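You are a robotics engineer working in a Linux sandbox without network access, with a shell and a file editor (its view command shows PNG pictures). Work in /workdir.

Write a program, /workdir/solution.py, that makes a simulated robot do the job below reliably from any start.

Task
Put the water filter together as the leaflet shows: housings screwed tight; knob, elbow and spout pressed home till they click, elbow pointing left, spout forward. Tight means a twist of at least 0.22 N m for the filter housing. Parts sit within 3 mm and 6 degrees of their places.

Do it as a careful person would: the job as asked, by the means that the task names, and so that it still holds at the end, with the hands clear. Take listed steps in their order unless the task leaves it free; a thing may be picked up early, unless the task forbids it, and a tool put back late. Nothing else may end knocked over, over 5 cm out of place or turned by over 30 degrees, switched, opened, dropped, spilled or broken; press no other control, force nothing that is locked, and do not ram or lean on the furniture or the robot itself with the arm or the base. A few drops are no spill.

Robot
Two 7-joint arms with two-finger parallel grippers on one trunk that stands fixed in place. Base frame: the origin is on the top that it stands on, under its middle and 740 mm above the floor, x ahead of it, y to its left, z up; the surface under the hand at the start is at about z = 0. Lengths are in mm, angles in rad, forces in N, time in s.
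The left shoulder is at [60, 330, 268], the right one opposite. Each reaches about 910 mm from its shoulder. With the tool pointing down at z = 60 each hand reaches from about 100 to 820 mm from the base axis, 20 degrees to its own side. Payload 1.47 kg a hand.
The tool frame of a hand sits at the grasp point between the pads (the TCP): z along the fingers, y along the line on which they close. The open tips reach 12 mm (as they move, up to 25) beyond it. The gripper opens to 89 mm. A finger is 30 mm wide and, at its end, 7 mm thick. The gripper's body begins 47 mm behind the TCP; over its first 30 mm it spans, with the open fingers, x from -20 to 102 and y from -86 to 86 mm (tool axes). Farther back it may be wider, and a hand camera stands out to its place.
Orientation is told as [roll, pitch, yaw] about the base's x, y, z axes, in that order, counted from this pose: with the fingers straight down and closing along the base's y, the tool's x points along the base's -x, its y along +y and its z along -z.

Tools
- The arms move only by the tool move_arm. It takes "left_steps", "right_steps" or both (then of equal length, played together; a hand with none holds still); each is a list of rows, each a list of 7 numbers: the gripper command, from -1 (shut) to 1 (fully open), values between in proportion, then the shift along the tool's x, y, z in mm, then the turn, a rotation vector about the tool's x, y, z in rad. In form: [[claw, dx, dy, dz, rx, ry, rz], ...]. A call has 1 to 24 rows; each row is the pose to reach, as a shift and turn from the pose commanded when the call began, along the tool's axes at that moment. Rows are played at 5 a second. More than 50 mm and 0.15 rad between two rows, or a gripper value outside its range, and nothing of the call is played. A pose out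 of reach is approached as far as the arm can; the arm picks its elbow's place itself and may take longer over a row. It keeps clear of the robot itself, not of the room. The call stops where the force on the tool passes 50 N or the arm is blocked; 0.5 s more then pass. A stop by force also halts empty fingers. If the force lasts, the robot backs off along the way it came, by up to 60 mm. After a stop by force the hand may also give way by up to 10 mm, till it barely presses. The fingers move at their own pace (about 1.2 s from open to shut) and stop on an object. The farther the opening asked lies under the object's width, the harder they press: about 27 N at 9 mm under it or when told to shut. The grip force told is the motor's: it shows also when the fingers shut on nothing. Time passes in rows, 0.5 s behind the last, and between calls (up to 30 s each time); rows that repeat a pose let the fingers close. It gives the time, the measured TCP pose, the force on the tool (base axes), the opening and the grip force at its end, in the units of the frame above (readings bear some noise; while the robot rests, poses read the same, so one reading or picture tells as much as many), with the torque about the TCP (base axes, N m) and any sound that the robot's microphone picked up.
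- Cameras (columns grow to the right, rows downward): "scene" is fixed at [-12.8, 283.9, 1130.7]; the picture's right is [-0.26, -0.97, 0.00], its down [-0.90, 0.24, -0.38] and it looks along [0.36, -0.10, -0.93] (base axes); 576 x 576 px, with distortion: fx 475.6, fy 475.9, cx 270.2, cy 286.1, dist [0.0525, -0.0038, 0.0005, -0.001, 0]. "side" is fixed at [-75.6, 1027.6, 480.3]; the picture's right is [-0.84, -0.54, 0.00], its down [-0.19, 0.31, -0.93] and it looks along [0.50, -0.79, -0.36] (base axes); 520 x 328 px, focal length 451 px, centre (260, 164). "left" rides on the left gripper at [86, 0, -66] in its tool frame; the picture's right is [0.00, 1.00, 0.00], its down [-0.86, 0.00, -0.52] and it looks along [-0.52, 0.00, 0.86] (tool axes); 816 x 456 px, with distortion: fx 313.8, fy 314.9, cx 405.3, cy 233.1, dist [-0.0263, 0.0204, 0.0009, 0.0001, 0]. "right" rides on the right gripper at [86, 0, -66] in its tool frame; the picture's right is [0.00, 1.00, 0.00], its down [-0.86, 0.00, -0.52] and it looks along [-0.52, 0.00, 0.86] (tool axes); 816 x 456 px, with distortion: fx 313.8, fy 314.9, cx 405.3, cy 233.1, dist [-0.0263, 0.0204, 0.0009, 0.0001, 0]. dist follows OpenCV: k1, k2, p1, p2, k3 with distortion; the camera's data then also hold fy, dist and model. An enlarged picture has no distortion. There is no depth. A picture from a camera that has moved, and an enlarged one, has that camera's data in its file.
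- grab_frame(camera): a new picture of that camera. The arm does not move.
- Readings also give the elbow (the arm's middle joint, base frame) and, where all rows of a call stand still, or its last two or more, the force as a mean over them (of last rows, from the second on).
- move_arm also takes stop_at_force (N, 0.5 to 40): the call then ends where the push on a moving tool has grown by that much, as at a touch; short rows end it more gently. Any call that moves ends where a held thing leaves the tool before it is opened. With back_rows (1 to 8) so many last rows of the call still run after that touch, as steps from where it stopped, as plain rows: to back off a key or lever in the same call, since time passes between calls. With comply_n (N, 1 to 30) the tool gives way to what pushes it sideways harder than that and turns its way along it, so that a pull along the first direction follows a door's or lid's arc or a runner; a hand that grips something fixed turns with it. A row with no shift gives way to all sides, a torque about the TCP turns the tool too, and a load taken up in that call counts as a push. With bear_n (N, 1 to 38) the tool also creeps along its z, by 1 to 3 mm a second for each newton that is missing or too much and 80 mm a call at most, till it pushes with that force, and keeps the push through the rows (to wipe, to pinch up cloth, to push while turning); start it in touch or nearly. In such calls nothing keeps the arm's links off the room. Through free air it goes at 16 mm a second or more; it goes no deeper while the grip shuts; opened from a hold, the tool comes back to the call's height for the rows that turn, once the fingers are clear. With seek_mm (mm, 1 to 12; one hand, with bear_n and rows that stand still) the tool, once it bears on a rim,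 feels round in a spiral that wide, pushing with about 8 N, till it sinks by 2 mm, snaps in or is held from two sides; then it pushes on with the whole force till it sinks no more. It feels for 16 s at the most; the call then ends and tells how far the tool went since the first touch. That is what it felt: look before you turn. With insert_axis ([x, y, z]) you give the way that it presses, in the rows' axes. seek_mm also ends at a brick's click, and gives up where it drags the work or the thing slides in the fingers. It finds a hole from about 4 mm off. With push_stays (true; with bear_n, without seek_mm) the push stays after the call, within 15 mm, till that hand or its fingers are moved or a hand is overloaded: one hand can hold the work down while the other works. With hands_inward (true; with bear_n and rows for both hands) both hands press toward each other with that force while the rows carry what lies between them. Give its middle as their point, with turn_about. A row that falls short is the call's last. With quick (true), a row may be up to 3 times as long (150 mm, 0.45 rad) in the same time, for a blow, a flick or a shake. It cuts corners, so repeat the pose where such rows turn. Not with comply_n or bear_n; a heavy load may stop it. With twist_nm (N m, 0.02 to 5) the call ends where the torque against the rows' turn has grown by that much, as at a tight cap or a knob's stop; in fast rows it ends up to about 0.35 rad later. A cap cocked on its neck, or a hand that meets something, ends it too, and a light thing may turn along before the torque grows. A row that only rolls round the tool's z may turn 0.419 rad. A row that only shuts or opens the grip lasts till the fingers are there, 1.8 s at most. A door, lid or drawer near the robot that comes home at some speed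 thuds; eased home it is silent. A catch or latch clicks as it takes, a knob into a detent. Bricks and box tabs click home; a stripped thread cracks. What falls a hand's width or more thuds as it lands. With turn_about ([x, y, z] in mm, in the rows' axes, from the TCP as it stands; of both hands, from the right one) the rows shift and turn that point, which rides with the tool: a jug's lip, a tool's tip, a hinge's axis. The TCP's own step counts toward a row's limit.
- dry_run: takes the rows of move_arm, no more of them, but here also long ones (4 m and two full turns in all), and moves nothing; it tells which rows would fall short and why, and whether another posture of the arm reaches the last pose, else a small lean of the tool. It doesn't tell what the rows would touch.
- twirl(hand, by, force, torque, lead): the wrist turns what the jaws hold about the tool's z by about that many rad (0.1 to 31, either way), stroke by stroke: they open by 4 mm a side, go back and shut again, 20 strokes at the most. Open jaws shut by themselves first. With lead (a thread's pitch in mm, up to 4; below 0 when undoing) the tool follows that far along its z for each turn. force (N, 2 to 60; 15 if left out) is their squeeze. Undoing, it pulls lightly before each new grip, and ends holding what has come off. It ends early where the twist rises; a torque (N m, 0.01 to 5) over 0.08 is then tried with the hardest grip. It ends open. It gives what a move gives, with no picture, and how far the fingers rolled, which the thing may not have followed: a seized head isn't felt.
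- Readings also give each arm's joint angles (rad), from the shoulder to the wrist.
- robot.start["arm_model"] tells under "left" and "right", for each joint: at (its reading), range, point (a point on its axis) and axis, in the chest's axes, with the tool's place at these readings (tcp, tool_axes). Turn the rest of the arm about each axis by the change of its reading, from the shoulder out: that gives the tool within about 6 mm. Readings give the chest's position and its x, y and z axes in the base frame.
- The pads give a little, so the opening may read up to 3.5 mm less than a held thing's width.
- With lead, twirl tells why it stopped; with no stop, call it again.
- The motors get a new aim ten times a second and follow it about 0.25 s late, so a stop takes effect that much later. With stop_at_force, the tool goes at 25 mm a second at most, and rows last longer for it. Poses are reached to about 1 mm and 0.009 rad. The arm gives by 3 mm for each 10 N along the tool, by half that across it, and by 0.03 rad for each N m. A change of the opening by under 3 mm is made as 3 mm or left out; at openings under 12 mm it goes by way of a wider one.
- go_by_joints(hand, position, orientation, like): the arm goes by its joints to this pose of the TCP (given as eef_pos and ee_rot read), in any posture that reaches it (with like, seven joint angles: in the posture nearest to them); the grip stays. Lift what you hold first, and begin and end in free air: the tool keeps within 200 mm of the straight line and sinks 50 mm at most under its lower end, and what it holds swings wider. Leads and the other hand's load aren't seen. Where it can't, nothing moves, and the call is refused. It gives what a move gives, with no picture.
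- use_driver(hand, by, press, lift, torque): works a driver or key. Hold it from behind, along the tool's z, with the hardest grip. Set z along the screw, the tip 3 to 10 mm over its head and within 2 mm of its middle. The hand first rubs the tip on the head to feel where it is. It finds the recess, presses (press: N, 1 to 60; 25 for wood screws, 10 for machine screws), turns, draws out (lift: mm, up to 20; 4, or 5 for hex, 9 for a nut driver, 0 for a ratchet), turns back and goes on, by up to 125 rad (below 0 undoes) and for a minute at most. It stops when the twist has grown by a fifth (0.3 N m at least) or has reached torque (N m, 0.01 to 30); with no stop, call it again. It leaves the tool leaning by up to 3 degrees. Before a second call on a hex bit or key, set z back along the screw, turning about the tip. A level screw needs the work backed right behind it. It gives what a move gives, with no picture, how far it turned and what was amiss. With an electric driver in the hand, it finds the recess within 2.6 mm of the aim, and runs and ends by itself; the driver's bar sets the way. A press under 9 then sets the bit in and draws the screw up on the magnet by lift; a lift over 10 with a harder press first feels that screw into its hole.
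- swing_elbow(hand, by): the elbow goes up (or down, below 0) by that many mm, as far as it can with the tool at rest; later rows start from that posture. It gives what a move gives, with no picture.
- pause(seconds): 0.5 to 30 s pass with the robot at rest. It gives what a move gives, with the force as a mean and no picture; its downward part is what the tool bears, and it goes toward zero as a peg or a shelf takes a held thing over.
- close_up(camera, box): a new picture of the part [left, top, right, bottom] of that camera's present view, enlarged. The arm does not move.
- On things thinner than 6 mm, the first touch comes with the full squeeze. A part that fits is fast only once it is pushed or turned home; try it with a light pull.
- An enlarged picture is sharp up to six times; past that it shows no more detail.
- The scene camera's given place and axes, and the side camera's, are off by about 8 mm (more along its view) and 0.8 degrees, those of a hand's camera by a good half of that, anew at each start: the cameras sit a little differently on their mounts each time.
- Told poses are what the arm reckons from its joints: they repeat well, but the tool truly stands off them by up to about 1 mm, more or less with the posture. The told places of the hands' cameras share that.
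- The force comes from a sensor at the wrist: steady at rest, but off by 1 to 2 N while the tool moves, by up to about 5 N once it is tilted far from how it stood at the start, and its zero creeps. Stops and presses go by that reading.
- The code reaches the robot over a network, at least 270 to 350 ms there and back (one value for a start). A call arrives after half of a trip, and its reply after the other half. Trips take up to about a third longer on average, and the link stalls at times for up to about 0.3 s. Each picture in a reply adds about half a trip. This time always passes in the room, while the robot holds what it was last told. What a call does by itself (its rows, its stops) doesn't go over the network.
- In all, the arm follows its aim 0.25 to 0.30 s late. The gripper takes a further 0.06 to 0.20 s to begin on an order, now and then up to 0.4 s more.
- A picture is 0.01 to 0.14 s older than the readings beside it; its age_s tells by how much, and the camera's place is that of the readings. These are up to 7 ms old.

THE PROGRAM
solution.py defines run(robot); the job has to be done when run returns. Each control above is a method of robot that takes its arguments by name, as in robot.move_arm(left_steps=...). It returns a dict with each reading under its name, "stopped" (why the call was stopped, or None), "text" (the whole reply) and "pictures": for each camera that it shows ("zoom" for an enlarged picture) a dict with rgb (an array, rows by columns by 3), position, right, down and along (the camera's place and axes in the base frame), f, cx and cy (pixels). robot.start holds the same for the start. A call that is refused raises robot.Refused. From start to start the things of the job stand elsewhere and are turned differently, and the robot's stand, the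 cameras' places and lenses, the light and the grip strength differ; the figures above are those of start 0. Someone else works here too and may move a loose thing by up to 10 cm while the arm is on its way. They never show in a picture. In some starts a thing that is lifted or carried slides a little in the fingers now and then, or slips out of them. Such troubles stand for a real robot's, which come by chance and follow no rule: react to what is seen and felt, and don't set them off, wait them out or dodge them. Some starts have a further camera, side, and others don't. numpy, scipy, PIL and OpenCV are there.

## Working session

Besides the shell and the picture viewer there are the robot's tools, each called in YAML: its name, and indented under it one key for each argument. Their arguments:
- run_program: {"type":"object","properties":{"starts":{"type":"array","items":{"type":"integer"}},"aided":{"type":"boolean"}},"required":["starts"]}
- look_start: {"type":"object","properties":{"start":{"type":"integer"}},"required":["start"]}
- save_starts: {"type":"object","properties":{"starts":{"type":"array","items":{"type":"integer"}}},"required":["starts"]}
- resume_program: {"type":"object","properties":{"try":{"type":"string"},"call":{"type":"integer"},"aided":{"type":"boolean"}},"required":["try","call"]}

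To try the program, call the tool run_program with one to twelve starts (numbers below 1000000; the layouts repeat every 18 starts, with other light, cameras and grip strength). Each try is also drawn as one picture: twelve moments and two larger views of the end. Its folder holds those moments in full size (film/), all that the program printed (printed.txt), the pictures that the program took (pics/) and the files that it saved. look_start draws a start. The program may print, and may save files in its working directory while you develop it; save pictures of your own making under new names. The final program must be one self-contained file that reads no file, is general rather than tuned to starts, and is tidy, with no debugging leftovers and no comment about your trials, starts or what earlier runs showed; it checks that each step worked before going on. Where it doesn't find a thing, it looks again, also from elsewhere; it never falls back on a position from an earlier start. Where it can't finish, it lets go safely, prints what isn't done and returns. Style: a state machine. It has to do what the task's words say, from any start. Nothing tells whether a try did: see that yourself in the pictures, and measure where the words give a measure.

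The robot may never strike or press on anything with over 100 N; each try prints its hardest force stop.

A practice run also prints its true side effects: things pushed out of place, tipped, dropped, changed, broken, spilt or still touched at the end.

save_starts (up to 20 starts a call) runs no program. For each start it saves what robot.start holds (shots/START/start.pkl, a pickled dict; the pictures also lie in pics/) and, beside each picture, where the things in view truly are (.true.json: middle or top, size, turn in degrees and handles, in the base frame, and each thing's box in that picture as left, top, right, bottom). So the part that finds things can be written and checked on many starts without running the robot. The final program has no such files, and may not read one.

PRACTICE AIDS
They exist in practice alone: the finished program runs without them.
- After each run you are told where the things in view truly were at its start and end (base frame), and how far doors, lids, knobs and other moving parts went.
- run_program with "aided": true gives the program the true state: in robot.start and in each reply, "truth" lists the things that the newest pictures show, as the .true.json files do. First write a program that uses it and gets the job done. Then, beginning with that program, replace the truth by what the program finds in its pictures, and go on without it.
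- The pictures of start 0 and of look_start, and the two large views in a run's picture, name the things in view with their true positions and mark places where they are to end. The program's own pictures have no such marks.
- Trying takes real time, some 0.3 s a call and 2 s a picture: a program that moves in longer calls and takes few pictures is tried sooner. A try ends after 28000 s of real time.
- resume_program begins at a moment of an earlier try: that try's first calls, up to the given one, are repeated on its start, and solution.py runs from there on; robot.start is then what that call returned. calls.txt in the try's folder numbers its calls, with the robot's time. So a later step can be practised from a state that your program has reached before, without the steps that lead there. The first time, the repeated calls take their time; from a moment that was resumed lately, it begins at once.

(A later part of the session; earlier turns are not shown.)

```bash
cd /workdir/dev; cat p1_geom.py p2_outline.py p3_view.py
```

```text
import collections
import contextlib
import copy
import enum
import functools
import itertools
import re
from dataclasses import dataclass, field, replace

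import cv2
import numpy as np
from scipy.spatial.transform import Rotation
from scipy.stats import qmc

# --------------------------------------------------------------------------------------
# Frames: 4 x 4 matrices, lengths in mm
# --------------------------------------------------------------------------------------

X, Y, Z = np.eye(3)


def frame(origin=(0, 0, 0), axes=np.eye(3)):
    pose = np.eye(4)
    pose[:3, :3], pose[:3, 3] = axes, origin
    return pose


def turn(axis, angle):
    return frame(axes=Rotation.from_rotvec(np.asarray(axis, float) * angle).as_matrix())


def inverse(pose):
    return frame(-pose[:3, :3].T @ pose[:3, 3], pose[:3, :3].T)


def apply(pose, points):
    return np.asarray(points, float) @ pose[:3, :3].T + pose[:3, 3]


def raised(pose, height):
    return frame(Z * height) @ pose


def backed(tool, way):
    return tool @ frame(-way * Z)


def levelled(pose):
    return frame(pose[:3, 3] * (1, 1, 0)) @ turn(Z, np.arctan2(pose[1, 0], pose[0, 0]))


def all_round(count):
    return np.arange(count) * 2 * np.pi / count


def unit(vectors):
    return vectors / (np.linalg.norm(vectors, axis=-1, keepdims=True) + 1e-12)


def rotvec(pose):
    return Rotation.from_matrix(pose[:3, :3]).as_rotvec()


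def distance(one, other):
    return float(np.linalg.norm(one[:3, 3] - other[:3, 3]))


def box_corners(low, high):
    return np.array(list(itertools.product(*zip(low, high))), float)


# --------------------------------------------------------------------------------------
# Outlines. A feature maps the eye's place to edge points, their tangents and the
# directions in which its colour ends; a shape is a list of (colour, feature).
# --------------------------------------------------------------------------------------


def round_about(radius):
    angles = np.linspace(0, 2 * np.pi, int(np.clip(2 * radius, 20, 44)), endpoint=False)
    outward = np.c_[np.cos(angles), np.sin(angles), 0 * angles]
    return outward, np.cross(Z, outward)


def circle(centre, radius, facing=1):
    """A round edge on a face that looks up (facing 1) or down (facing -1)."""
    outward, tangent = round_about(radius)

    def feature(eye):
        count = len(outward) if (eye[2] - centre[2]) * facing > 0 else 0
        return centre + radius * outward[:count], tangent[:count], outward[:count]
    return feature


def rims(radius, low, high, side=1, faces=(-1, 1)):
    """The stretches of a cylinder's two rims that bound it (side 1) or its bore (side -1).

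    faces names the ends that are bare: -1 the lower one, 1 the upper one.
    """
    outward, tangent = round_about(radius)

    def feature(eye):
        found = []
        for height, facing in ((low, -1), (high, 1)):
            points = radius * outward + height * Z
            wall_seen = side * np.sum(outward * (eye - points), 1) > 0
            bounds = wall_seen != (facing in faces and (eye[2] - height) * facing > 0)
            found.append((points[bounds], tangent[bounds], side * outward[bounds] + facing * Z))
        return tuple(np.concatenate(column) for column in zip(*found))
    return feature


def ridges(profile):
    """The stretches of a convex turned body's ridges that bound it; the profile runs upward, as (radius, height)."""
    slopes = np.diff([(0, profile[0][1]), *profile, (0, profile[-1][1])], axis=0)
    outward, tangent = round_about(profile[0][0])
    normals = [rise * outward - spread * Z for spread, rise in unit(slopes)]

    def feature(eye):
        found = []
        for (radius, height), below, above in zip(profile, normals, normals[1:]):
            points = radius * outward + height * Z
            bounds = np.sum(below * (eye - points), 1) * np.sum(above * (eye - points), 1) < 0
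            found.append((points[bounds], tangent[bounds], (below + above)[bounds]))
        return tuple(np.concatenate(column) for column in zip(*found))
    return feature


def tube(path, radius):
    """Both flanks of a round rod along the path."""
    path = np.asarray(path, float)
    tangent = unit(np.gradient(path, axis=0))

    def feature(eye):
        sight = eye - path
        sight -= tangent * np.sum(sight * tangent, 1, keepdims=True)
        lean = np.minimum(radius / np.linalg.norm(sight, axis=1, keepdims=True), 1)
        across = np.cross(tangent, unit(sight)) * np.sqrt(1 - lean ** 2)
        outward = np.concatenate([lean * unit(sight) + across, lean * unit(sight) - across])
        return np.tile(path, (2, 1)) + radius * outward, np.tile(tangent, (2, 1)), outward
    return feature


def spaced(start, end, step=3.0):
    count = max(2, int(np.linalg.norm(np.subtract(end, start)) / step) + 1)
    return np.linspace(start, end, count)


def flanks(radius, low, high):
    return tube(spaced(low * Z, high * Z, max(2.0, (high - low) / 14)), radius)


def line(start, end, outward, step=3.0, seen_from=0):
    """A straight edge, if need be only as seen from outside (seen_from 1) or from inside (-1)."""
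    points = spaced(start, end, step)
    tangent, outward = (np.tile(unit(np.array(v, float)), (len(points), 1))
                        for v in (points[1] - points[0], outward))

    def feature(eye):
        count = 0 if seen_from * (eye - points[0]) @ outward[0] < 0 else len(points)
        return points[:count], tangent[:count], outward[:count]
    return feature


def oblong(centre, half_x, half_y, corner, **manner):
    """The four sides of a level rectangle, without its corners."""
    sides = []
    for outward, along, reach, length in ((X, Y, half_x, half_y), (Y, X, half_y, half_x)):
        for sign in (1, -1):
            middle, half = centre + sign * reach * outward, (length - corner) * along
            sides.append(line(middle - half, middle + half, sign * outward, **manner))
    return sides


def placed(pose, feature):
    back = inverse(pose)

    def moved(eye):
        points, tangent, outward = feature(apply(back, eye))
        return apply(pose, points), tangent @ pose[:3, :3].T, outward @ pose[:3, :3].T
    return moved


def drum(colour, radius, low, high, faces=(-1, 1)):
    return [(colour, rims(radius, low, high, faces=faces)), (colour, flanks(radius, low + 1, high - 1))]


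def moved_shape(pose, shape):
    return [(colour, placed(pose, feature)) for colour, feature in shape]


# --------------------------------------------------------------------------------------
# Pictures, and fitting a shape's pose to them
# --------------------------------------------------------------------------------------

# Colour: (how much of it a pixel has, the step in that measure that makes a clear edge)
COLOURS = {
    "blue": (lambda r, g, b: (b - r) / (r + g + b), 0.10),
    "red": (lambda r, g, b: (r - g) / (r + g + b), 0.12),
    "yellow": (lambda r, g, b: (np.minimum(r, g) - b) / (r + g + b), 0.09),
    "green": (lambda r, g, b: (g - np.maximum(r, b)) / (r + g + b), 0.06),
    "dark": (lambda r, g, b: -np.log(r + g + b), 0.25),
    "plain": (lambda r, g, b: -(np.abs(g - r) + np.abs(g - b)) / (r + g + b), 0.05),
    "any": (lambda r, g, b: np.log(np.dstack([r, g, b])), 0.10),
}


class View:
    """One picture with its camera's pose and the solids that cover parts of it."""

    STEPS = 400     # in a clear edge

    def __init__(self, picture, pose, covers=()):
        self.rgb = picture["rgb"]
        self.place(pose)
        self.focal = np.array([picture["f"], picture.get("fy", picture["f"])])
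        self.centre = np.array([picture["cx"], picture["cy"]])
        self.lens = np.array(picture.get("dist", np.zeros(5)), float)
        self.size = np.array(self.rgb.shape[1::-1])
        self.covers = list(covers)
        self._channels = {}

    def place(self, pose):
        self.pose, self.eye = pose, pose[:3, 3]

    def behind(self, solids):
        """The same view, with what these solids hide left out."""
        view = copy.copy(self)
        view.covers = [*self.covers, Solids(solids)]
        return view

    def channel(self, colour):
        """How much of the colour each pixel has, in small whole steps."""
        if colour not in self._channels:
            measure, clear_edge = COLOURS[colour]
            smooth = cv2.GaussianBlur(self.rgb.astype(np.float32), (0, 0), 0.9) + 10
            self._channels[colour] = (measure(*cv2.split(smooth)) * (self.STEPS / clear_edge)).astype(np.int16)
        return self._channels[colour]

    def project(self, points):
        local = (points - self.eye) @ self.pose[:3, :3]
        depth = np.maximum(local[..., 2], 1e-3)
        x, y = np.clip(local[..., 0] / depth, -3, 3), np.clip(local[..., 1] / depth, -3, 3)
        k1, k2, p1, p2, _ = self.lens
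        r2 = x * x + y * y
        gain = 1 + r2 * (k1 + r2 * k2)
        bent = np.stack([x * gain + 2 * p1 * x * y + p2 * (r2 + 2 * x * x),
                         y * gain + 2 * p2 * x * y + p1 * (r2 + 2 * y * y)], -1)
        return bent * self.focal + self.centre

    def shows(self, points, border=3):
        pixels = self.project(points)
        shown = np.all((pixels > border) & (pixels < self.size - 1 - border), -1)
        shown &= (points - self.eye) @ self.pose[:3, 2] > 20
        for cover in self.covers:
            shown[shown] = ~cover.hides(self.eye, points[shown])
        return shown

    def sample(self, colour, pixels):
        """How much of the colour there is at the pixels, in units of a clear edge."""
        pixels = pixels.astype(np.float32)
        return cv2.remap(self.channel(colour), pixels[..., 0], pixels[..., 1], cv2.INTER_LINEAR,
                         borderMode=cv2.BORDER_REPLICATE) / np.float32(self.STEPS)

    def contrast(self, colour, inside, outside):
        step = self.sample(colour, inside) - self.sample(colour, outside)
        return np.abs(step).max(-1) if colour == "any" else step


class Edges:
    """The edge points of one colour that a view should show of a shape at a pose."""

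    def __init__(self, view, colour, points, tangent, outward, pivot, axes):
        self.view, self.colour = view, colour
        self.pixels = view.project(points)
        along = unit(view.project(points + 0.1 * tangent) - self.pixels)
        normal = np.c_[along[:, 1], -along[:, 0]]
        across = unit(np.cross(tangent, view.eye - points))
        across *= np.sign(np.sum(across * outward, 1, keepdims=True))
        scale = np.sum(normal * (view.project(points + 0.1 * across) - self.pixels), 1) / 0.1
        self.along, self.normal = along, normal * np.sign(scale)[:, None]
        self.scale = np.abs(scale) + 1e-6
        moves = [np.broadcast_to(axis, points.shape) for axis in axes.T]
        moves += [np.cross(axis, points - pivot) for axis in axes.T]
        self.flow = np.stack([view.project(points + 1e-3 * move) - self.pixels
                              for move in moves], -1) / 1e-3

    def votes(self, steps, slack):
        """For each trial step of the pose, how many points lie on their edge within slack mm."""
        pixels = self.pixels + np.einsum("pij,sj->spi", self.flow, steps)
        gap = self.normal * np.maximum(slack * self.scale, 1.3)[:, None]
        return np.clip(self.view.contrast(self.colour, pixels - gap, pixels + gap), 0, 1).sum(1)

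    def nearest(self, reach):
        """Each point's way in pixels to the best edge within reach mm, and that edge's contrast."""
        span = np.maximum(reach * self.scale, 2.0)[:, None]
        grid = np.linspace(-1, 1, 25)
        pixels = self.pixels[:, None] + self.normal[:, None] * (span * grid)[..., None]
        gap = (self.normal * np.maximum(span / 10, 1.2))[:, None]
        contrast = sum(self.view.contrast(self.colour, pixels + aside - gap, pixels + aside + gap)
                       for aside in self.along[:, None] * np.array([-1.5, 0, 1.5])[:, None, None, None]) / 3
        before, here, after = contrast[:, :-2], contrast[:, 1:-1], contrast[:, 2:]
        merit = np.sqrt(np.clip(here, 0, 4)) * (1 - 0.6 * grid[1:-1] ** 2)
        merit[(here < before) | (here < after)] = 0
        rows, best = np.arange(len(here)), merit.argmax(1)
        before, here, after = before[rows, best], here[rows, best], after[rows, best]
        between = np.clip((after - before) / (2 * (2 * here - before - after) + 1e-9), -0.5, 0.5)
        offset = (grid[best + 1] + between * (grid[1] - grid[0])) * span[:, 0]
        return offset, np.where(merit[rows, best] > 0, here, 0)


def edges_of(shape, pose, views, axes):
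    found = []
    for view in views:
        eye, by_colour = apply(inverse(pose), view.eye), {}
        for colour, feature in shape:
            by_colour.setdefault(colour, []).append(feature(eye))
        for colour, pieces in by_colour.items():
            points, tangent, outward = (np.concatenate(column) @ pose[:3, :3].T
                                        for column in zip(*pieces))
            points += pose[:3, 3]
            shown = view.shows(points) & (np.abs(np.sum(tangent * unit(view.eye - points), 1)) < 0.975)
            if shown.any():
                found.append(Edges(view, colour, points[shown], tangent[shown], outward[shown],
                                   pose[:3, 3], axes))
    return found


@dataclass
class Fit:
    pose: np.ndarray
    support: float = 0.0        # the share of the expected edge points that were found
    count: int = 0              # how many were found
    expected: int = 0

    @property
    def merit(self):
        """The support, discounted where little of the shape was in view."""
        return self.support * self.count / (self.count + 15)


def likeness(shape, pose, views, slack):
    """A quick measure, from 0 to 1, of how well the views show a shape within slack mm of a pose."""
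    edges = edges_of(shape, pose, views, np.eye(3))
    return sum(e.votes(np.zeros((1, 6)), slack)[0] for e in edges) / (15 + sum(len(e.pixels) for e in edges))


TRIAL_STEPS = np.r_[np.zeros((1, 6)), 2 * qmc.Sobol(6, seed=1).random(1024) - 1]


def fit(shape, start, spread, views, axes=np.eye(3), grain=0.3, is_thin=False):
    """Fit a pose that may lie off start by spread (three shifts, three turns, along axes).

    grain is how closely, in mm, the views can be expected to agree with the shape. The search goes from coarse
    to fine, unless the shape is made of thin lines.
    """
    spread, total = np.maximum(spread, 1e-5), np.zeros(6)

    def pose():
        axes_now = Rotation.from_rotvec(axes @ total[3:]).as_matrix() @ start[:3, :3]
        return frame(start[:3, 3] + axes @ total[:3], axes_now)

    span = spread.astype(float)
    for _ in range(4):
        edges = edges_of(shape, pose(), views, axes)
        if not edges:
            return Fit(start)
        sweep = np.concatenate([np.abs(np.einsum("pi,pij->pj", e.normal, e.flow)) / e.scale[:, None]
                                for e in edges]).mean(0) * span
        slack = grain if is_thin else max(0.25 * np.linalg.norm(sweep), grain)
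        steps = TRIAL_STEPS * span
        votes = sum(e.votes(steps, slack) for e in edges)
        total += steps[np.argmax(votes * (1 - 0.03 * np.sum(((total + steps) / spread) ** 2, 1)))]
        span *= 0.45
        if slack <= 1.5 * grain:
            break

    for reach in np.maximum(np.array([2.5, 1.6, 1.0, 0.0, 0.0]) * slack, 3 * grain):
        edges = edges_of(shape, pose(), views, axes)
        if not edges:
            return Fit(start)
        offset, contrast = (np.concatenate(column) for column in zip(*(e.nearest(reach) for e in edges)))
        slope = np.concatenate([np.einsum("pi,pij->pj", e.normal, e.flow) for e in edges])
        noise = np.maximum(np.concatenate([e.scale for e in edges]) * reach / 3, 0.7)
        step = np.zeros(6)
        for _ in range(4):
            miss = (offset - slope @ step) / noise
            weight = np.clip(2 * contrast - 0.5, 0, 1) / (noise * (1 + miss ** 2)) ** 2
            stiffness = slope.T @ (weight[:, None] * slope) / 4 + np.diag(4 / spread ** 2)
            step = np.linalg.solve(stiffness, slope.T @ (weight * offset) / 4 - 4 * total / spread ** 2)
        total += step
    found = (np.abs(miss) < 1.5) & (contrast > 0.5)
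    return Fit(pose(), found.mean(), int(found.sum()), len(found))


def standing_out(shape, found, views, grain):
    """How much more of a fitted shape the views show than of its like a little beside it.

    That is next to nothing where a speckled surface or a long edge only mimics the shape.
    """
    def support(pose):
        hits = []
        for edges in edges_of(shape, pose, views, np.eye(3)):
            offset, contrast = edges.nearest(3 * grain)
            hits += [*(np.abs(offset) < 1.5 * np.maximum(edges.scale * grain, 0.7)) & (contrast > 0.5)]
        return sum(hits) / (len(hits) + 1)

    return found.support - max(support(frame(9 * turn(Z, angle)[:3, 0]) @ found.pose) for angle in all_round(12))


class Plan:
    """The table as seen from above, pieced together from several views."""

    CELL = 3.0

    def __init__(self, views, low, high):
        self.views, self.layers, self.sights = views, {}, {}
        ticks = [np.arange(start, end, 3 * self.CELL) for start, end in zip(low, high)]
        self.coarse = np.stack(np.meshgrid(*ticks, indexing="ij"), -1)
        self.grid = self.refined(self.coarse)

    @staticmethod
    def refined(values):
        return cv2.resize(values.astype(np.float32), None, fx=3, fy=3)

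    def sight(self, view, height):
        """The coarse cells' pixels in a view, and the weight that the view has for them."""
        if (view, height) not in self.sights:
            points = np.dstack([self.coarse, np.full(self.coarse.shape[:2], height)])
            weight = view.shows(points.reshape(-1, 3)).reshape(points.shape[:2]) * unit(view.eye - points)[..., 2] ** 4
            self.sights[view, height] = view.project(points), weight
        return self.sights[view, height]

    def layer(self, colour, height):
        """How much of the colour there is at this height, in units of a clear edge; nan where unseen."""
        if (colour, height) not in self.layers:
            total = weights = 0
            for view in self.views:
                pixels, weight = map(self.refined, self.sight(view, height))
                total += np.atleast_3d(view.sample(colour, pixels))[..., 0] * weight
                weights += weight
            self.layers[colour, height] = total / np.where(weights > 0.01, weights, np.nan)
        return self.layers[colour, height]

    def extent(self, colour):
        """The corners of the box round the wide stretches that have this colour."""
        amount = self.layer(colour, 0)
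        mask = cv2.medianBlur((amount > 0.6 * np.nanpercentile(amount, 90)).astype(np.uint8), 5)
        rows, columns = (np.flatnonzero(mask.sum(axis) * self.CELL > 100) for axis in (1, 0))
        return self.grid[rows[0], columns[0]], self.grid[rows[-1], columns[-1]]

    def matches(self, shape, rest, yaws):
        """Poses, each the rest turned by a yaw and shifted, where the shape's outline shows; the best first."""
        outline = []
        for colour, feature in shape:
            outline += [((colour, 10 * round(point[2] / 10)), point[:2], unit(way[:2]))
                        for point, tangent, way in zip(*placed(rest, feature)(5000 * Z + 1))
                        if np.hypot(*way[:2]) > 0.5 and abs(tangent[2]) < 0.9]
        outline = outline[::1 + len(outline) // 110]
        margin = int(max(np.hypot(*point) for _, point, _ in outline) / self.CELL) + 3
        layers = {key: np.pad(self.layer(*key), margin, mode="edge") for key in {key for key, _, _ in outline}}
        rows, columns = self.grid.shape[:2]
        best, best_yaw = np.zeros((2, rows, columns), np.float32)
        for yaw in yaws:
            score = np.zeros_like(best)
            for key, point, (x, y) in outline:
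                cross = (point + 3.5 * np.array([(-x, -y), (x, y), (-y, x), (y, -x)])) @ turn(Z, yaw)[:2, :2].T
                inside, outside, before, after = (layers[key][i:i + rows, j:j + columns]
                                                  for i, j in margin + np.rint(cross / self.CELL).astype(int))
                step = np.abs(inside - outside) if key[0] == "any" else inside - outside
                score += np.minimum(np.fmax(step - np.abs(before - after), 0), 1)
            best_yaw[score > best] = yaw
            best = np.maximum(best, score)
        peaks = np.argwhere((best == cv2.dilate(best, np.ones((9, 9)))) & (best > 0))
        for i, j in peaks[np.argsort(-best[tuple(peaks.T)])]:
            yield frame((*self.grid[i, j], 0)) @ turn(Z, best_yaw[i, j]) @ rest
```

```bash
cd /workdir/dev; cat p4_solids.py p5_hand.py p7_room.py; cat util.py; cat k.sh
```

```text
# --------------------------------------------------------------------------------------
# Solids: boxes and cylinders that take up room and hide what lies behind them
# --------------------------------------------------------------------------------------


@dataclass
class Solid:
    pose: np.ndarray
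    half: np.ndarray
    is_round: bool = False
    is_floor: bool = False      # a well-known surface that the fingers may come close to


def block(low, high, **manner):
    return Solid(frame(np.add(low, high) / 2), np.abs(np.subtract(high, low)) / 2, **manner)


def rod(radius, start, end):
    along = np.subtract(end, start)
    axes = Rotation.align_vectors([along], [Z])[0].as_matrix()
    half = np.array([radius, radius, np.linalg.norm(along) / 2])
    return Solid(frame(np.add(start, end) / 2, axes), half, is_round=True)


def post(radius, low, high, x=0.0, y=0.0):
    return block((x - radius, y - radius, low), (x + radius, y + radius, high), is_round=True)


def moved(pose, solids):
    return [replace(solid, pose=pose @ solid.pose) for solid in solids]


def off_axis(solids, pose):
    """The solids that don't stand right under or over a pose."""
    return [solid for solid in solids if np.linalg.norm((solid.pose - pose)[:2, 3]) > 3]


def skin(solids, step=12.0):
    """Points all over the solids' surfaces."""
    found = []
    for solid in solids:
        ticks = [np.linspace(-1, 1, int(np.ceil(2 * half / step)) + 1) for half in solid.half]
        grid = np.stack(np.meshgrid(*ticks), -1).reshape(-1, 3)
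        grid = grid[np.abs(grid).max(1) == 1]
        if solid.is_round:
            grid[:, :2] = unit(grid[:, :2]) * np.abs(grid[:, :2]).max(1, keepdims=True)
        found.append(apply(solid.pose, grid * solid.half))
    return np.concatenate(found)


class Solids:
    FLOOR_GAIN = 8.0            # a gap to a floor counts this many times

    def __init__(self, solids):
        self.back = np.array([inverse(solid.pose) for solid in solids])
        self.middle = np.array([solid.pose[:3, 3] for solid in solids])
        self.half = np.array([solid.half for solid in solids])[:, None]
        self.size = np.linalg.norm(self.half[:, 0], axis=1)
        self.is_round = np.array([solid.is_round for solid in solids])[:, None]
        self.gain = np.array([self.FLOOR_GAIN if solid.is_floor else 1.0 for solid in solids])[:, None]

    def _local(self, points, which=slice(None)):
        back = self.back[which]
        return np.atleast_2d(points) @ back[:, :3, :3].transpose(0, 2, 1) + back[:, None, :3, 3]

    def _gaps(self, points, which=slice(None)):
        local = np.abs(self._local(points, which))
        radial = np.hypot(local[..., :1], local[..., 1:2])
        across = np.where(self.is_round[which, None], radial * (1, 0), local[..., :2])
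        out = np.concatenate([across, local[..., 2:]], -1) - self.half[which]
        return np.linalg.norm(np.maximum(out, 0), axis=-1) + np.minimum(out.max(-1), 0)

    def gap(self, points, radii=0.0, enough=40.0):
        """The least distance from balls round the points to any solid, up to enough."""
        middle = points.mean(0)
        size = np.max(np.linalg.norm(points - middle, axis=1) + radii)
        near = self._gaps(middle)[:, 0] < size + enough
        return float(np.min((self._gaps(points, near) - radii) * self.gain[near], initial=enough))

    def hides(self, eye, points):
        """Which of the points have a solid between them and the eye."""
        rays = points + 2.5 * unit(eye - points) - eye
        to_middle = self.middle - eye
        reach = np.sqrt(np.maximum(np.sum(to_middle ** 2, 1) - self.size ** 2, 0))
        ray_index, index = np.nonzero((unit(rays) @ to_middle.T > reach) | (reach == 0))
        start, half = self._local(eye)[index, 0].T, self.half[index, 0].T
        ray = np.einsum("nij,nj->in", self.back[index, :3, :3], rays[ray_index]) + 1e-9
        one, other = (-half - start) / ray, (half - start) / ray
        enter, leave = np.minimum(one, other).max(0), np.maximum(one, other).min(0)
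        a, b = ray[0] ** 2 + ray[1] ** 2, ray[0] * start[0] + ray[1] * start[1]
        root = np.sqrt(np.maximum(b * b - a * (start[0] ** 2 + start[1] ** 2 - half[0] ** 2), 0))
        enter = np.where(self.is_round[index, 0], np.maximum(enter, (-b - root) / a), enter)
        leave = np.where(self.is_round[index, 0], np.minimum(leave, (-b + root) / a), leave)
        return np.bincount(ray_index[np.maximum(enter, 0) < np.minimum(leave, 1)], minlength=len(points)) > 0


def self_hidden(shape, solids):
    """The shape without the edges that its own solids hide."""
    cover = Solids([replace(solid, half=solid.half - 0.7) for solid in solids])

    def merged(features, eye):
        columns = [np.concatenate(column) for column in zip(*(feature(eye) for feature in features))]
        seen = ~cover.hides(eye, columns[0])
        return [column[seen] for column in columns]

    return [(colour, functools.partial(merged, [feature for its, feature in shape if its == colour]))
            for colour in dict(shape)]

# --------------------------------------------------------------------------------------
# The hand, in the tool's frame
# --------------------------------------------------------------------------------------

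FULL_OPENING = 89.0
DOWN = frame(axes=np.diag([-1.0, 1.0, -1.0]))
CAMERA_MOUNT = frame((86.5, 0, -66.8), Rotation.from_matrix(
    [[0, -0.8562, -0.5167], [1, 0, 0], [0, -0.5167, 0.8562]]).as_matrix())
CAMERA_SLANT = np.arcsin(0.5167)


def tip_reach(opening):
    """How far the fingertips stand beyond the TCP: the fingers swing on links of 55 mm."""
    return np.sqrt(55 ** 2 - (opening / 2 - 8.9) ** 2) - 30


def finger_solids(opening):
    inner, tip = opening / 2, tip_reach(opening)
    steps = ((0, 7, tip - 12, tip), (0, 14, tip - 38, tip - 12), (3, 25, tip - 50, tip - 38),
             (3, 33, tip - 62, tip - 50), (3, max(42, 53 - inner), -100, tip - 62))
    return [block((-16, side * (inner + near), back), (16, side * (inner + far), front))
            for side in (1, -1) for near, far, back, front in steps]


HAND_BODY = [
    block((-23, -52, -77), (23, 52, -47)), block((-38, -52, -150), (38, 52, -77)),
    post(42, -260, -150), block((-58, -16, -120), (-34, 16, -82)), block((-12, -56, -174), (12, -38, -153)),
    block((73, -13, -99), (110, 13, -67)), rod(13, (36, 0, -122), (82, 0, -90)),
]


@functools.lru_cache(None)
def finger_skin(opening):
    return skin(finger_solids(opening), 11)


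@functools.lru_cache(None)
def hand_skin(opening):
    return np.r_[finger_skin(opening), skin(HAND_BODY, 22)]


def finger_outline(opening):
    """The edges of the wide open fingers against the room, as the hand's camera sees them."""
    tip = tip_reach(opening)
    edges = (((-14.85, 0, -35), (-14.85, 0, -10), -X), ((-9, 0, -1.25), (8, 0, -1.25), Z),
             ((16, 6.8, -19), (16, 6.8, -8), Y), ((8, 13.7, -37), (8, 13.7, -18), Y),
             ((14, 2.6, -0.5), (14, 5.6, -0.5), Z))
    shift = np.array([0, opening / 2, tip])
    return [("dark", line((start + shift) * mirror, (end + shift) * mirror, outward * mirror, step=0.6))
            for mirror in ((1, 1, 1), (1, -1, 1)) for start, end, outward in edges]


def fit_mount(views, opening):
    """Where the camera really sits on the hand, from how it sees the open fingers."""
    for view in views:
        view.place(CAMERA_MOUNT)
        view.covers.clear()
    outline = moved_shape(inverse(CAMERA_MOUNT), finger_outline(opening))
    found = fit(outline, CAMERA_MOUNT, [10, 10, 10, 0.02, 0.02, 0.02], views, grain=0.08)
    return replace(found, pose=CAMERA_MOUNT @ inverse(found.pose) @ CAMERA_MOUNT)



# --------------------------------------------------------------------------------------
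# The room: what stands where
# --------------------------------------------------------------------------------------

TABLE_TOP = block((-300, -2000, -100), (1200, 2000, 0), is_floor=True)
MAST = [post(62, 0, 170), rod(30, (-20, 0, 100), (-200, 0, 600))]
UNSEEN_ROOM = [block((600, -2000, 0), (900, 2000, 1500)), block((-200, -2000, 0), (900, 2000, 190)),
               block((480, -2000, 0), (900, 2000, 270))]       # kept clear of until the room is seen
PARTS = [SEAL, HOUSING, CARTRIDGES["sediment"], CARTRIDGES["mineral"], KNOB, CARTRIDGES["carbon"], SPOUT, ELBOW]
LEANING = (9, 9, 9, 0.4, 0.4, 0.3)     # how far a part that leans on something may be off a level rest


def fit_middle(kind, start, spread, views, **manner):
    """Fit a thing's pose, turning it about its middle; a housing's outline is tried both ways round."""
    middle = frame(kind.middle * (kind in PARTS))
    shape, back = moved_shape(inverse(middle), kind.shape), inverse(middle)
    found = fit(shape, start @ middle, spread, views, **manner)
    if kind is HOUSING and found.merit > 0.25 and cap_evidence(found.pose @ back, views) < 0.3:
        found = max(found, fit(shape, found.pose @ turn(Y, np.pi), spread, views, **manner),
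                    key=lambda either: either.merit + 0.15 * cap_evidence(either.pose @ back, views))
    return replace(found, pose=found.pose @ back)


def fit_afresh(kind, start, spread, views, grain):
    """Fit a thing that may not be there at all; a part counts less if it lacks its tint or hardly stands out."""
    found = fit_middle(kind, start, spread, views, grain=grain)
    found.support *= min(0.25 + kind.tinted_share(found.pose, views), 1)
    if kind in PARTS and found.merit > 0.38:
        found.support -= 1.5 * max(0.18 - standing_out(kind.shape, found, views, grain), 0)
    return found


class Room:
    def __init__(self, fixtures):
        self.fixtures = [TABLE_TOP, *MAST, *fixtures]
        self.table = None
        self.assembly = BASE
        self.things = []
        self.phantoms = []      # things that a close look did not bear out

    def all(self, kind):
        return [thing for thing in self.things if thing.kind is kind]

    @property
    def base(self):
        return next(iter(self.all(self.assembly)), None)

    def solids(self, without=()):
        if self.table is None:
            return self.fixtures + UNSEEN_ROOM
        return self.fixtures + [solid for thing in self.things if thing not in without for solid in thing.solids]

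    def fixed_solids(self):
        return self.solids(without=[thing for thing in self.things if thing.kind not in (WALL, LEAFLET, TRAY)])

    def covers(self, without=()):
        return [solid for solid in self.solids(without) if solid.pose[2, 3] + solid.half[2] > 8]

    def floor_height(self, point):
        """The height of the table, tray, plate or boss under a point."""
        return max(solid.pose[2, 3] + solid.half[2] for solid in self.solids() if solid.is_floor
                   and np.all(np.abs(apply(inverse(solid.pose), point)[:2]) < solid.half[:2]))

    def is_vacant(self, kind, pose, step=None):
        """Whether a thing could be at this pose; the step's part may be on the fitting that takes it."""
        thing, solids = Thing(kind, raised(pose, 3)), self.solids()
        if step and kind is step.kind and self.base:
            solids = self.solids(without=[self.base]) + off_axis(self.base.solids, self.base.pose @ step.places[0])
        return (Solids(solids).gap(thing.middle[None]) > 0
                and all(np.linalg.norm(other.middle - thing.middle) > 20 for other in self.all(kind)))

    def free_spots(self, part, arms, count=8):
        """Spots on a level floor, with room all round and within easy reach, the nearest to the part first."""
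        others = Solids([replace(solid, is_floor=False) for solid in self.covers(without=[part])])
        low, high = self.table
        spots = [np.array([x, y, 0]) for x in np.arange(200, high[0] - 150, 30)
                 for y in np.arange(low[1] + 90, high[1] - 90, 30)
                 if all(280 < np.linalg.norm((x, y) - arm.linkage.shoulder[:2]) < 620 for arm in arms)]
        spots = [spot + self.floor_height(spot) * Z for spot in spots
                 if others.gap(spot + np.outer((8, 50, 100), Z), enough=80) > 62]
        spots.sort(key=lambda spot: np.linalg.norm(spot - part.middle))
        chosen = []
        for spot in spots:
            if all(np.linalg.norm(spot - other) > 70 for other in chosen):
                chosen.append(spot)
        return chosen[:count]

    def free_holders(self, part):
        others = [thing for thing in self.things if thing.kind in HOLDERS and thing is not part]
        return [holder for holder in self.all(HOLDER) if all(distance(other.pose, holder.pose) > 8 for other in others)]

    def put(self, thing, pose):
        thing.pose = pose
        self.things = [*(other for other in self.things if other is not thing), thing]

    def mistrust(self, thing):
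        thing.is_sure = False
        if thing.kind in PARTS:
            self.phantoms.append(Thing(thing.kind, thing.pose))

    def credit(self, kind, found):
        """A fit's merit, less what close looks at the same place have said against it."""
        middle = Thing(kind, found.pose).middle
        return found.merit - 0.06 * sum(np.linalg.norm(other.middle - middle) < 15
                                        for other in self.phantoms if other.kind is kind)

    def seeds(self, kind, plan, level, count, step, rests=None):
        """The likeliest poses for a kind of thing that lies on a floor of about this height."""
        for rest in rests or kind.rests:
            yaws = [0] if kind.is_round and abs(rest[2, 2]) > 0.9 else kind.yaws
            poses = plan.matches(kind.shape, raised(rest, level), yaws)
            poses = (raised(pose, self.floor_height(pose[:3, 3]) - level) for pose in poses)
            poses = itertools.islice((pose for pose in poses if self.is_vacant(kind, pose, step)), 8 * count)
            yield from sorted(poses, key=lambda pose: -likeness(kind.shape, pose, plan.views, 3.0))[:count]

    def hints(self, kind, step):
        """Poses where a kind of part belongs: in its holder, or on its way into its seat."""
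        poses = [tray.pose @ turn(Z, yaw) @ HOLDERS[kind]
                 for tray in self.all(TRAY) for yaw in (0, np.pi) if kind in HOLDERS]
        if kind is step.kind and self.base:
            poses += [raised(self.base.pose @ step.places[0], height) for height in (1, 7, 14)]
        return poses

    def add(self, kind, found):
        """Take a fit for true; a part found in its holder tells where the holders are."""
        is_sure = kind not in PARTS or kind is not KNOB and found.pose[2, 2] > 0.998 and found.merit > 0.5
        self.things.append(Thing(kind, found.pose, is_sure))
        for tray, yaw in itertools.product(self.all(TRAY), (0, np.pi)):
            rack = tray.pose @ turn(Z, yaw)
            if kind in HOLDERS and distance(rack @ HOLDERS[kind], found.pose) < 10 and not self.all(HOLDER):
                self.things += [Thing(HOLDER, rack @ place) for place in HOLDERS.values()]

    def find(self, kind, wanted, views, former, step):
        """Add things of a kind till there are so many, as far as the views show them."""
        views = [view.behind(self.covers()) for view in views]
        low, high = self.table
        plan = Plan(views, (high[0] - 330, low[1]) if kind is LEAFLET else low - 10, high + 10)
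        is_part = kind not in (LEAFLET, self.assembly, TRAY)
        spread = (8, 8, 6, 0.04, 0.04, 0.15) if is_part else (6, 6, 1, 0.003, 0.003, 0.04)
        known = [thing.pose for thing in former if thing.kind is kind] + self.hints(kind, step)
        fits = []

        def leaning():
            for found in sorted(fits, key=lambda found: -self.credit(kind, found))[:12]:
                if self.is_vacant(kind, found.pose, step):
                    yield from (raised(found.pose, height) for height in (4, 14))

        searches = [(known, spread, 0.5), (self.seeds(kind, plan, 3, wanted + 3, step), spread, 0.46),
                    (self.seeds(kind, plan, 32, 8, step), spread, 0.46), (leaning() if is_part else [], LEANING, 0.38)]
        for seeds, spread, least in searches:
            if len(self.all(kind)) < wanted:
                fits += [fit_afresh(kind, seed, spread, views, 0.9) for seed in seeds]
            for found in sorted(fits, key=lambda found: -self.credit(kind, found)):
                if len(self.all(kind)) < wanted and self.credit(kind, found) > least:
                    if self.is_vacant(kind, found.pose, step):
                        self.add(kind, found)

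    def find_closely(self, part, views, step):
        """Find out from close views how a part lies; tell whether it is there at all."""
        kind = part.kind
        self.things.remove(part)
        views = [view.behind(self.covers()) for view in views]
        plan = Plan(views, part.middle[:2] - 45, part.middle[:2] + 45)
        seeds = [part.pose, *self.seeds(kind, plan, self.floor_height(part.middle), 2, step)]
        fits = [fit_afresh(kind, seed, (6, 6, 6, 0.1, 0.1, 0.15), views, 0.4) for seed in seeds]
        if max(found.merit for found in fits) < 0.55:
            fits += [fit_afresh(kind, found.pose, LEANING, views, 0.4) for found in fits]
        found = max(fits, key=lambda found: found.merit)
        if found.merit < 0.38:
            self.mistrust(part)
            return False
        self.things.append(Thing(kind, found.pose))
        return True

    def is_in_sight(self, thing, views):
        point = thing.middle[None]
        return any(distance(view.pose, thing.pose) < 600 and view.shows(point, border=40)[0] for view in views)

    def survey(self, views, parts, step):
        """Find the table, what stands on it, and these kinds of part, each as often as it is listed.

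        What is known stays as it is where the views don't show it.
        """
        if self.table is None:
            plan = Plan([view.behind(self.fixtures[1:]) for view in views], (-150, -950), (900, 950))
            self.table = plan.extent("green")
            self.things = [Thing(WALL, frame(self.table[1][0] * X))]
        base = self.base
        former = [thing for thing in self.things
                  if (thing is base or thing.kind in PARTS) and self.is_in_sight(thing, views)]
        self.things = [thing for thing in self.things if thing not in former]
        for kind, wanted in ((LEAFLET, 1), (self.assembly, 1), (TRAY, 2)):
            self.find(kind, wanted, views, former, step)
        if base and not self.base:
            self.things.append(replace(base, is_sure=False))
        for kind in PARTS:
            self.find(kind, parts.count(kind), views, former, step)
import pickle,glob,json,sys,os,time
np.set_printoptions(precision=2,suppress=True,linewidth=170)
CA_=Rotation.from_matrix(np.array([[0,1,0],[-.8562,0,-.5167],[-.5167,0,.8562]]).T).as_matrix()
def mount_(m): return frame([86.5,0,-66.8],CA_)@frame(m[:3],Rotation.from_rotvec(m[3:]).as_matrix())
MR=np.array([-0.71,-0.6,-6.1,-5.8e-3,-.85e-3,2.44e-3]); ML=np.array([-4.4,3.7,3.0,4.6e-3,-6e-3,-.7e-3])
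def oldview(f,m):
    d=pickle.load(open(f,'rb')); v=View(d['pic'],frame(*d['pose'])@mount_(m)); v.d=d; return v
def overlay(v,items,scale=1):
    im=np.ascontiguousarray(cv2.resize(v.rgb,None,fx=scale,fy=scale)[:,:,::-1])
    for shape,pose in items:
        for e in edges_of(shape,pose,[v],np.eye(3)):
            off,con=e.nearest(1.)
            for p,o,c,s in zip(e.pixels,off,con,e.scale):
                cv2.circle(im,tuple(int(x) for x in ((p+.5)*scale-.5)*16),16,(0,255,0) if c>.5 and abs(o)<max(1.1,.5*s) else (0,0,255),-1,cv2.LINE_AA,4)
    return im
def sheet(ims,cols,w,out='/workdir/pics/a.png'):
    ims=[cv2.resize(i,(w,int(i.shape[0]*w/i.shape[1])),interpolation=cv2.INTER_AREA) for i in ims]
    H=max(i.shape[0] for i in ims); ims=[cv2.copyMakeBorder(i,0,H-i.shape[0],0,0,0) for i in ims]
    while len(ims)%cols: ims.append(ims[0]*0)
    cv2.imwrite(out,np.vstack([np.hstack(ims[i:i+cols]) for i in range(0,len(ims),cols)]))
RUNS={int(f.split('start')[1].split('/')[0]):f for f in sorted(glob.glob('/workdir/runs/01[56]_start*/survey.pkl'))}
def truth(s):
    th={}
    for f in sorted(glob.glob(f'/workdir/shots/{s%18}/pics/*.true.json')):
        for t in json.load(open(f))['things']:
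            if 'size' in t: th[(t['name'],tuple(t['centre']))]=t
    return list(th.values())
def mview(d,pose):
    v=View(dict(d),pose); v.d=d; return v
def residuals(shape,pose,views,reach=1.,names=None):
    for i,(c,f) in enumerate(shape):
        E=edges_of([(c,f)],pose,views,np.eye(3))
        if not E: print(i,c,'none'); continue
        o,k=(np.concatenate(x) for x in zip(*[(lambda r:(r[0]/e.scale,r[1]))(e.nearest(reach)) for e in E]))
        g=k>.5
        print(i,c,len(o),'found %.2f'%g.mean(),'off %.2f +- %.2f'%(np.median(o[g]),1.48*np.median(abs(o[g]-np.median(o[g])))) if g.any() else '')
def survey(s):
    M=pickle.load(open('/workdir/dev/mounts.pkl','rb')); V=[]
    for d in pickle.load(open(RUNS[s],'rb')):
        if d['zoom']: continue
        v=mview(d,d['pose']@M[s,d['hand']]); v.covers=[Solids(moved(d['pose'],finger_solids(d['opening'])))]; V.append(v)
    return V
def view9(f,h='right'):
    M=pickle.load(open('/workdir/dev/mounts.pkl','rb')); d=pickle.load(open(f,'rb')); v=View(d['pic'],frame(*d['pose'])@M[9,h]); v.d=d; v.tool=frame(*d['pose'])
    v.covers=[Solids(moved(v.tool,finger_solids(d.get('opening') or 89)))]; return v
def pp(r): return '%s rot %s sup %.2f n %d'%(r.pose[:3,3],np.degrees(Rotation.from_matrix(r.pose[:3,:3]).as_euler('xyz')),r.support,r.count)
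def tune(make,par,jobs,steps=(1.,.5,.25),sig=.2):
    def score(p,refit=True):
        sh=make(*p); s=0
        for j in jobs:
            r=fit(sh,j[1],j[2],[j[0]],grain=.35)
            E=edges_of(sh,r.pose,[j[0]],np.eye(3)); o,k=(np.concatenate(x) for x in zip(*[(lambda r:(r[0]/e.scale,r[1]))(e.nearest(1.)) for e in E]))
            s+=np.mean(np.clip(k,0,1)*np.exp(-(o/sig)**2))
        return s/len(jobs)
    par=list(par); best=score(par)
    for st in steps:
        for i in range(len(par)):
            for sg in (1,-1):
                while True:
                    q=list(par); q[i]+=sg*st; s=score(q)
                    if s>best+1e-3: best,par=s,q
                    else: break
    print(par,best); return par
class Fake: Refused=KeyError
def ck(run,name):
    import io,zlib
    src=open('/workdir/dev/dbg.py').read(); exec(src[src.index('def _names'):src.index('import types')],globals())
    u=_U(io.BytesIO(zlib.decompress(open(glob.glob(f'/workdir/runs/{run}/ck/{name}*')[0],'rb').read()))); u.robot=Fake()
    return u.load()[0]
def views_of(f):
    V=[]
    for d in pickle.load(open(f,'rb')) if isinstance(f,str) else f:
        if 'jpg' in d: d['rgb']=cv2.imdecode(d['jpg'],1)
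        v=View(d,d['pose'])
        for c in d['covers']: s=Solids.__new__(Solids); s.__dict__.update(c); v.covers.append(s)
        V.append(v)
    return V
def fitdata(run,n):
    d=pickle.load(open(f'/workdir/runs/{run}/ck/f{n:03d}.pk','rb')); d['views']=views_of(d['views']); return d
from scipy.optimize import least_squares
def fits(run):
    st=None;out=[]
    for l in open(f'/workdir/runs/{run}/log.txt'):
        if l.startswith('['): w=l.split(); st=(w[3],w[4],w[5] if len(w)>5 else '',int(w[0][1:]))
        m=re.match(r'\s+fit (\d+) (\w+) m(\S+)',l)
        if m: out.append((int(m[1]),m[2],float(m[3]),*st))
    return out
def tune2(make,par,jobs,steps=(1.,.5,.25),sig=.35,names=None):
    def one(sh,j):
        E=edges_of(sh,j[1],j[0],np.eye(3))
        if not E: return 0
        o,k=(np.concatenate(x) for x in zip(*[(lambda r:(r[0]/e.scale,r[1]))(e.nearest(1.)) for e in E]))
        return np.mean(np.clip(k,0,1)*np.exp(-(o/sig)**2))
    def refit(sh):
        for j in jobs: j[1]=fit(sh,j[3],j[2],j[0],grain=.35).pose
    def score(p): sh=make(*p); return np.mean([one(sh,j) for j in jobs])
    par=list(par); jobs=[[*j,j[1]] for j in jobs]
    for st in steps:
        refit(make(*par)); best=score(par); print(np.round(par,2),'%.3f'%best)
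        for i in range(len(par)):
            for sg in (1,-1):
                while True:
                    q=list(par); q[i]+=sg*st; s=score(q)
                    if s>best+5e-4: best,par=s,q
                    else: break
    refit(make(*par)); print(np.round(par,2),'%.3f'%score(par)); sh=make(*par)
    R=[fit(sh,j[1],(4,4,5,.03,.03,.0),j[0]) for j in jobs]
    print(' merit',[round(r.merit,2) for r in R]); print(' dz',[round(r.pose[2,3]-j[3][2,3],1) for r,j in zip(R,jobs)])
    return par
def jobs_for(word,z_of,runs=('023_start0','023_start5'),states=('APPROACH','VERIFY')):
    J=[]
    for run in runs:
        F=fits(run)
        for i,f in enumerate(F):
            if f[5]==word and f[3] in states and f[1]=='find_again' and f[2]>.25 and (i+1==len(F) or F[i+1][6]!=f[6]):
                d=fitdata(run,f[0]); P=d['pose'].copy(); z=z_of(P)
                if z is None: continue
                if P[2,2]>.9: P=raised(levelled(P),z)
                else:
                    mid=apply(P,(0,0,52)); P=frame((*mid[:2],z))@turn(Z,np.arctan2(P[1,2],P[0,2]))@turn(Y,np.pi/2)@frame((0,0,-52))
                J.append([d['views'],P,(8,8,.6,.004,.004,.03*(P[2,2]<.9))])
    return J
#!/bin/bash
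# run an offline test with all final pieces
export OMP_NUM_THREADS=1 OPENBLAS_NUM_THREADS=1; ulimit -v 2500000
cd /workdir/dev; t=$1; shift; cat $(LC_ALL=C ls p[0-9a-z]_*.py) util.py $t > /tmp/k_$$.py; timeout 500 python3 -u /tmp/k_$$.py "$@"; rm /tmp/k_$$.py
```

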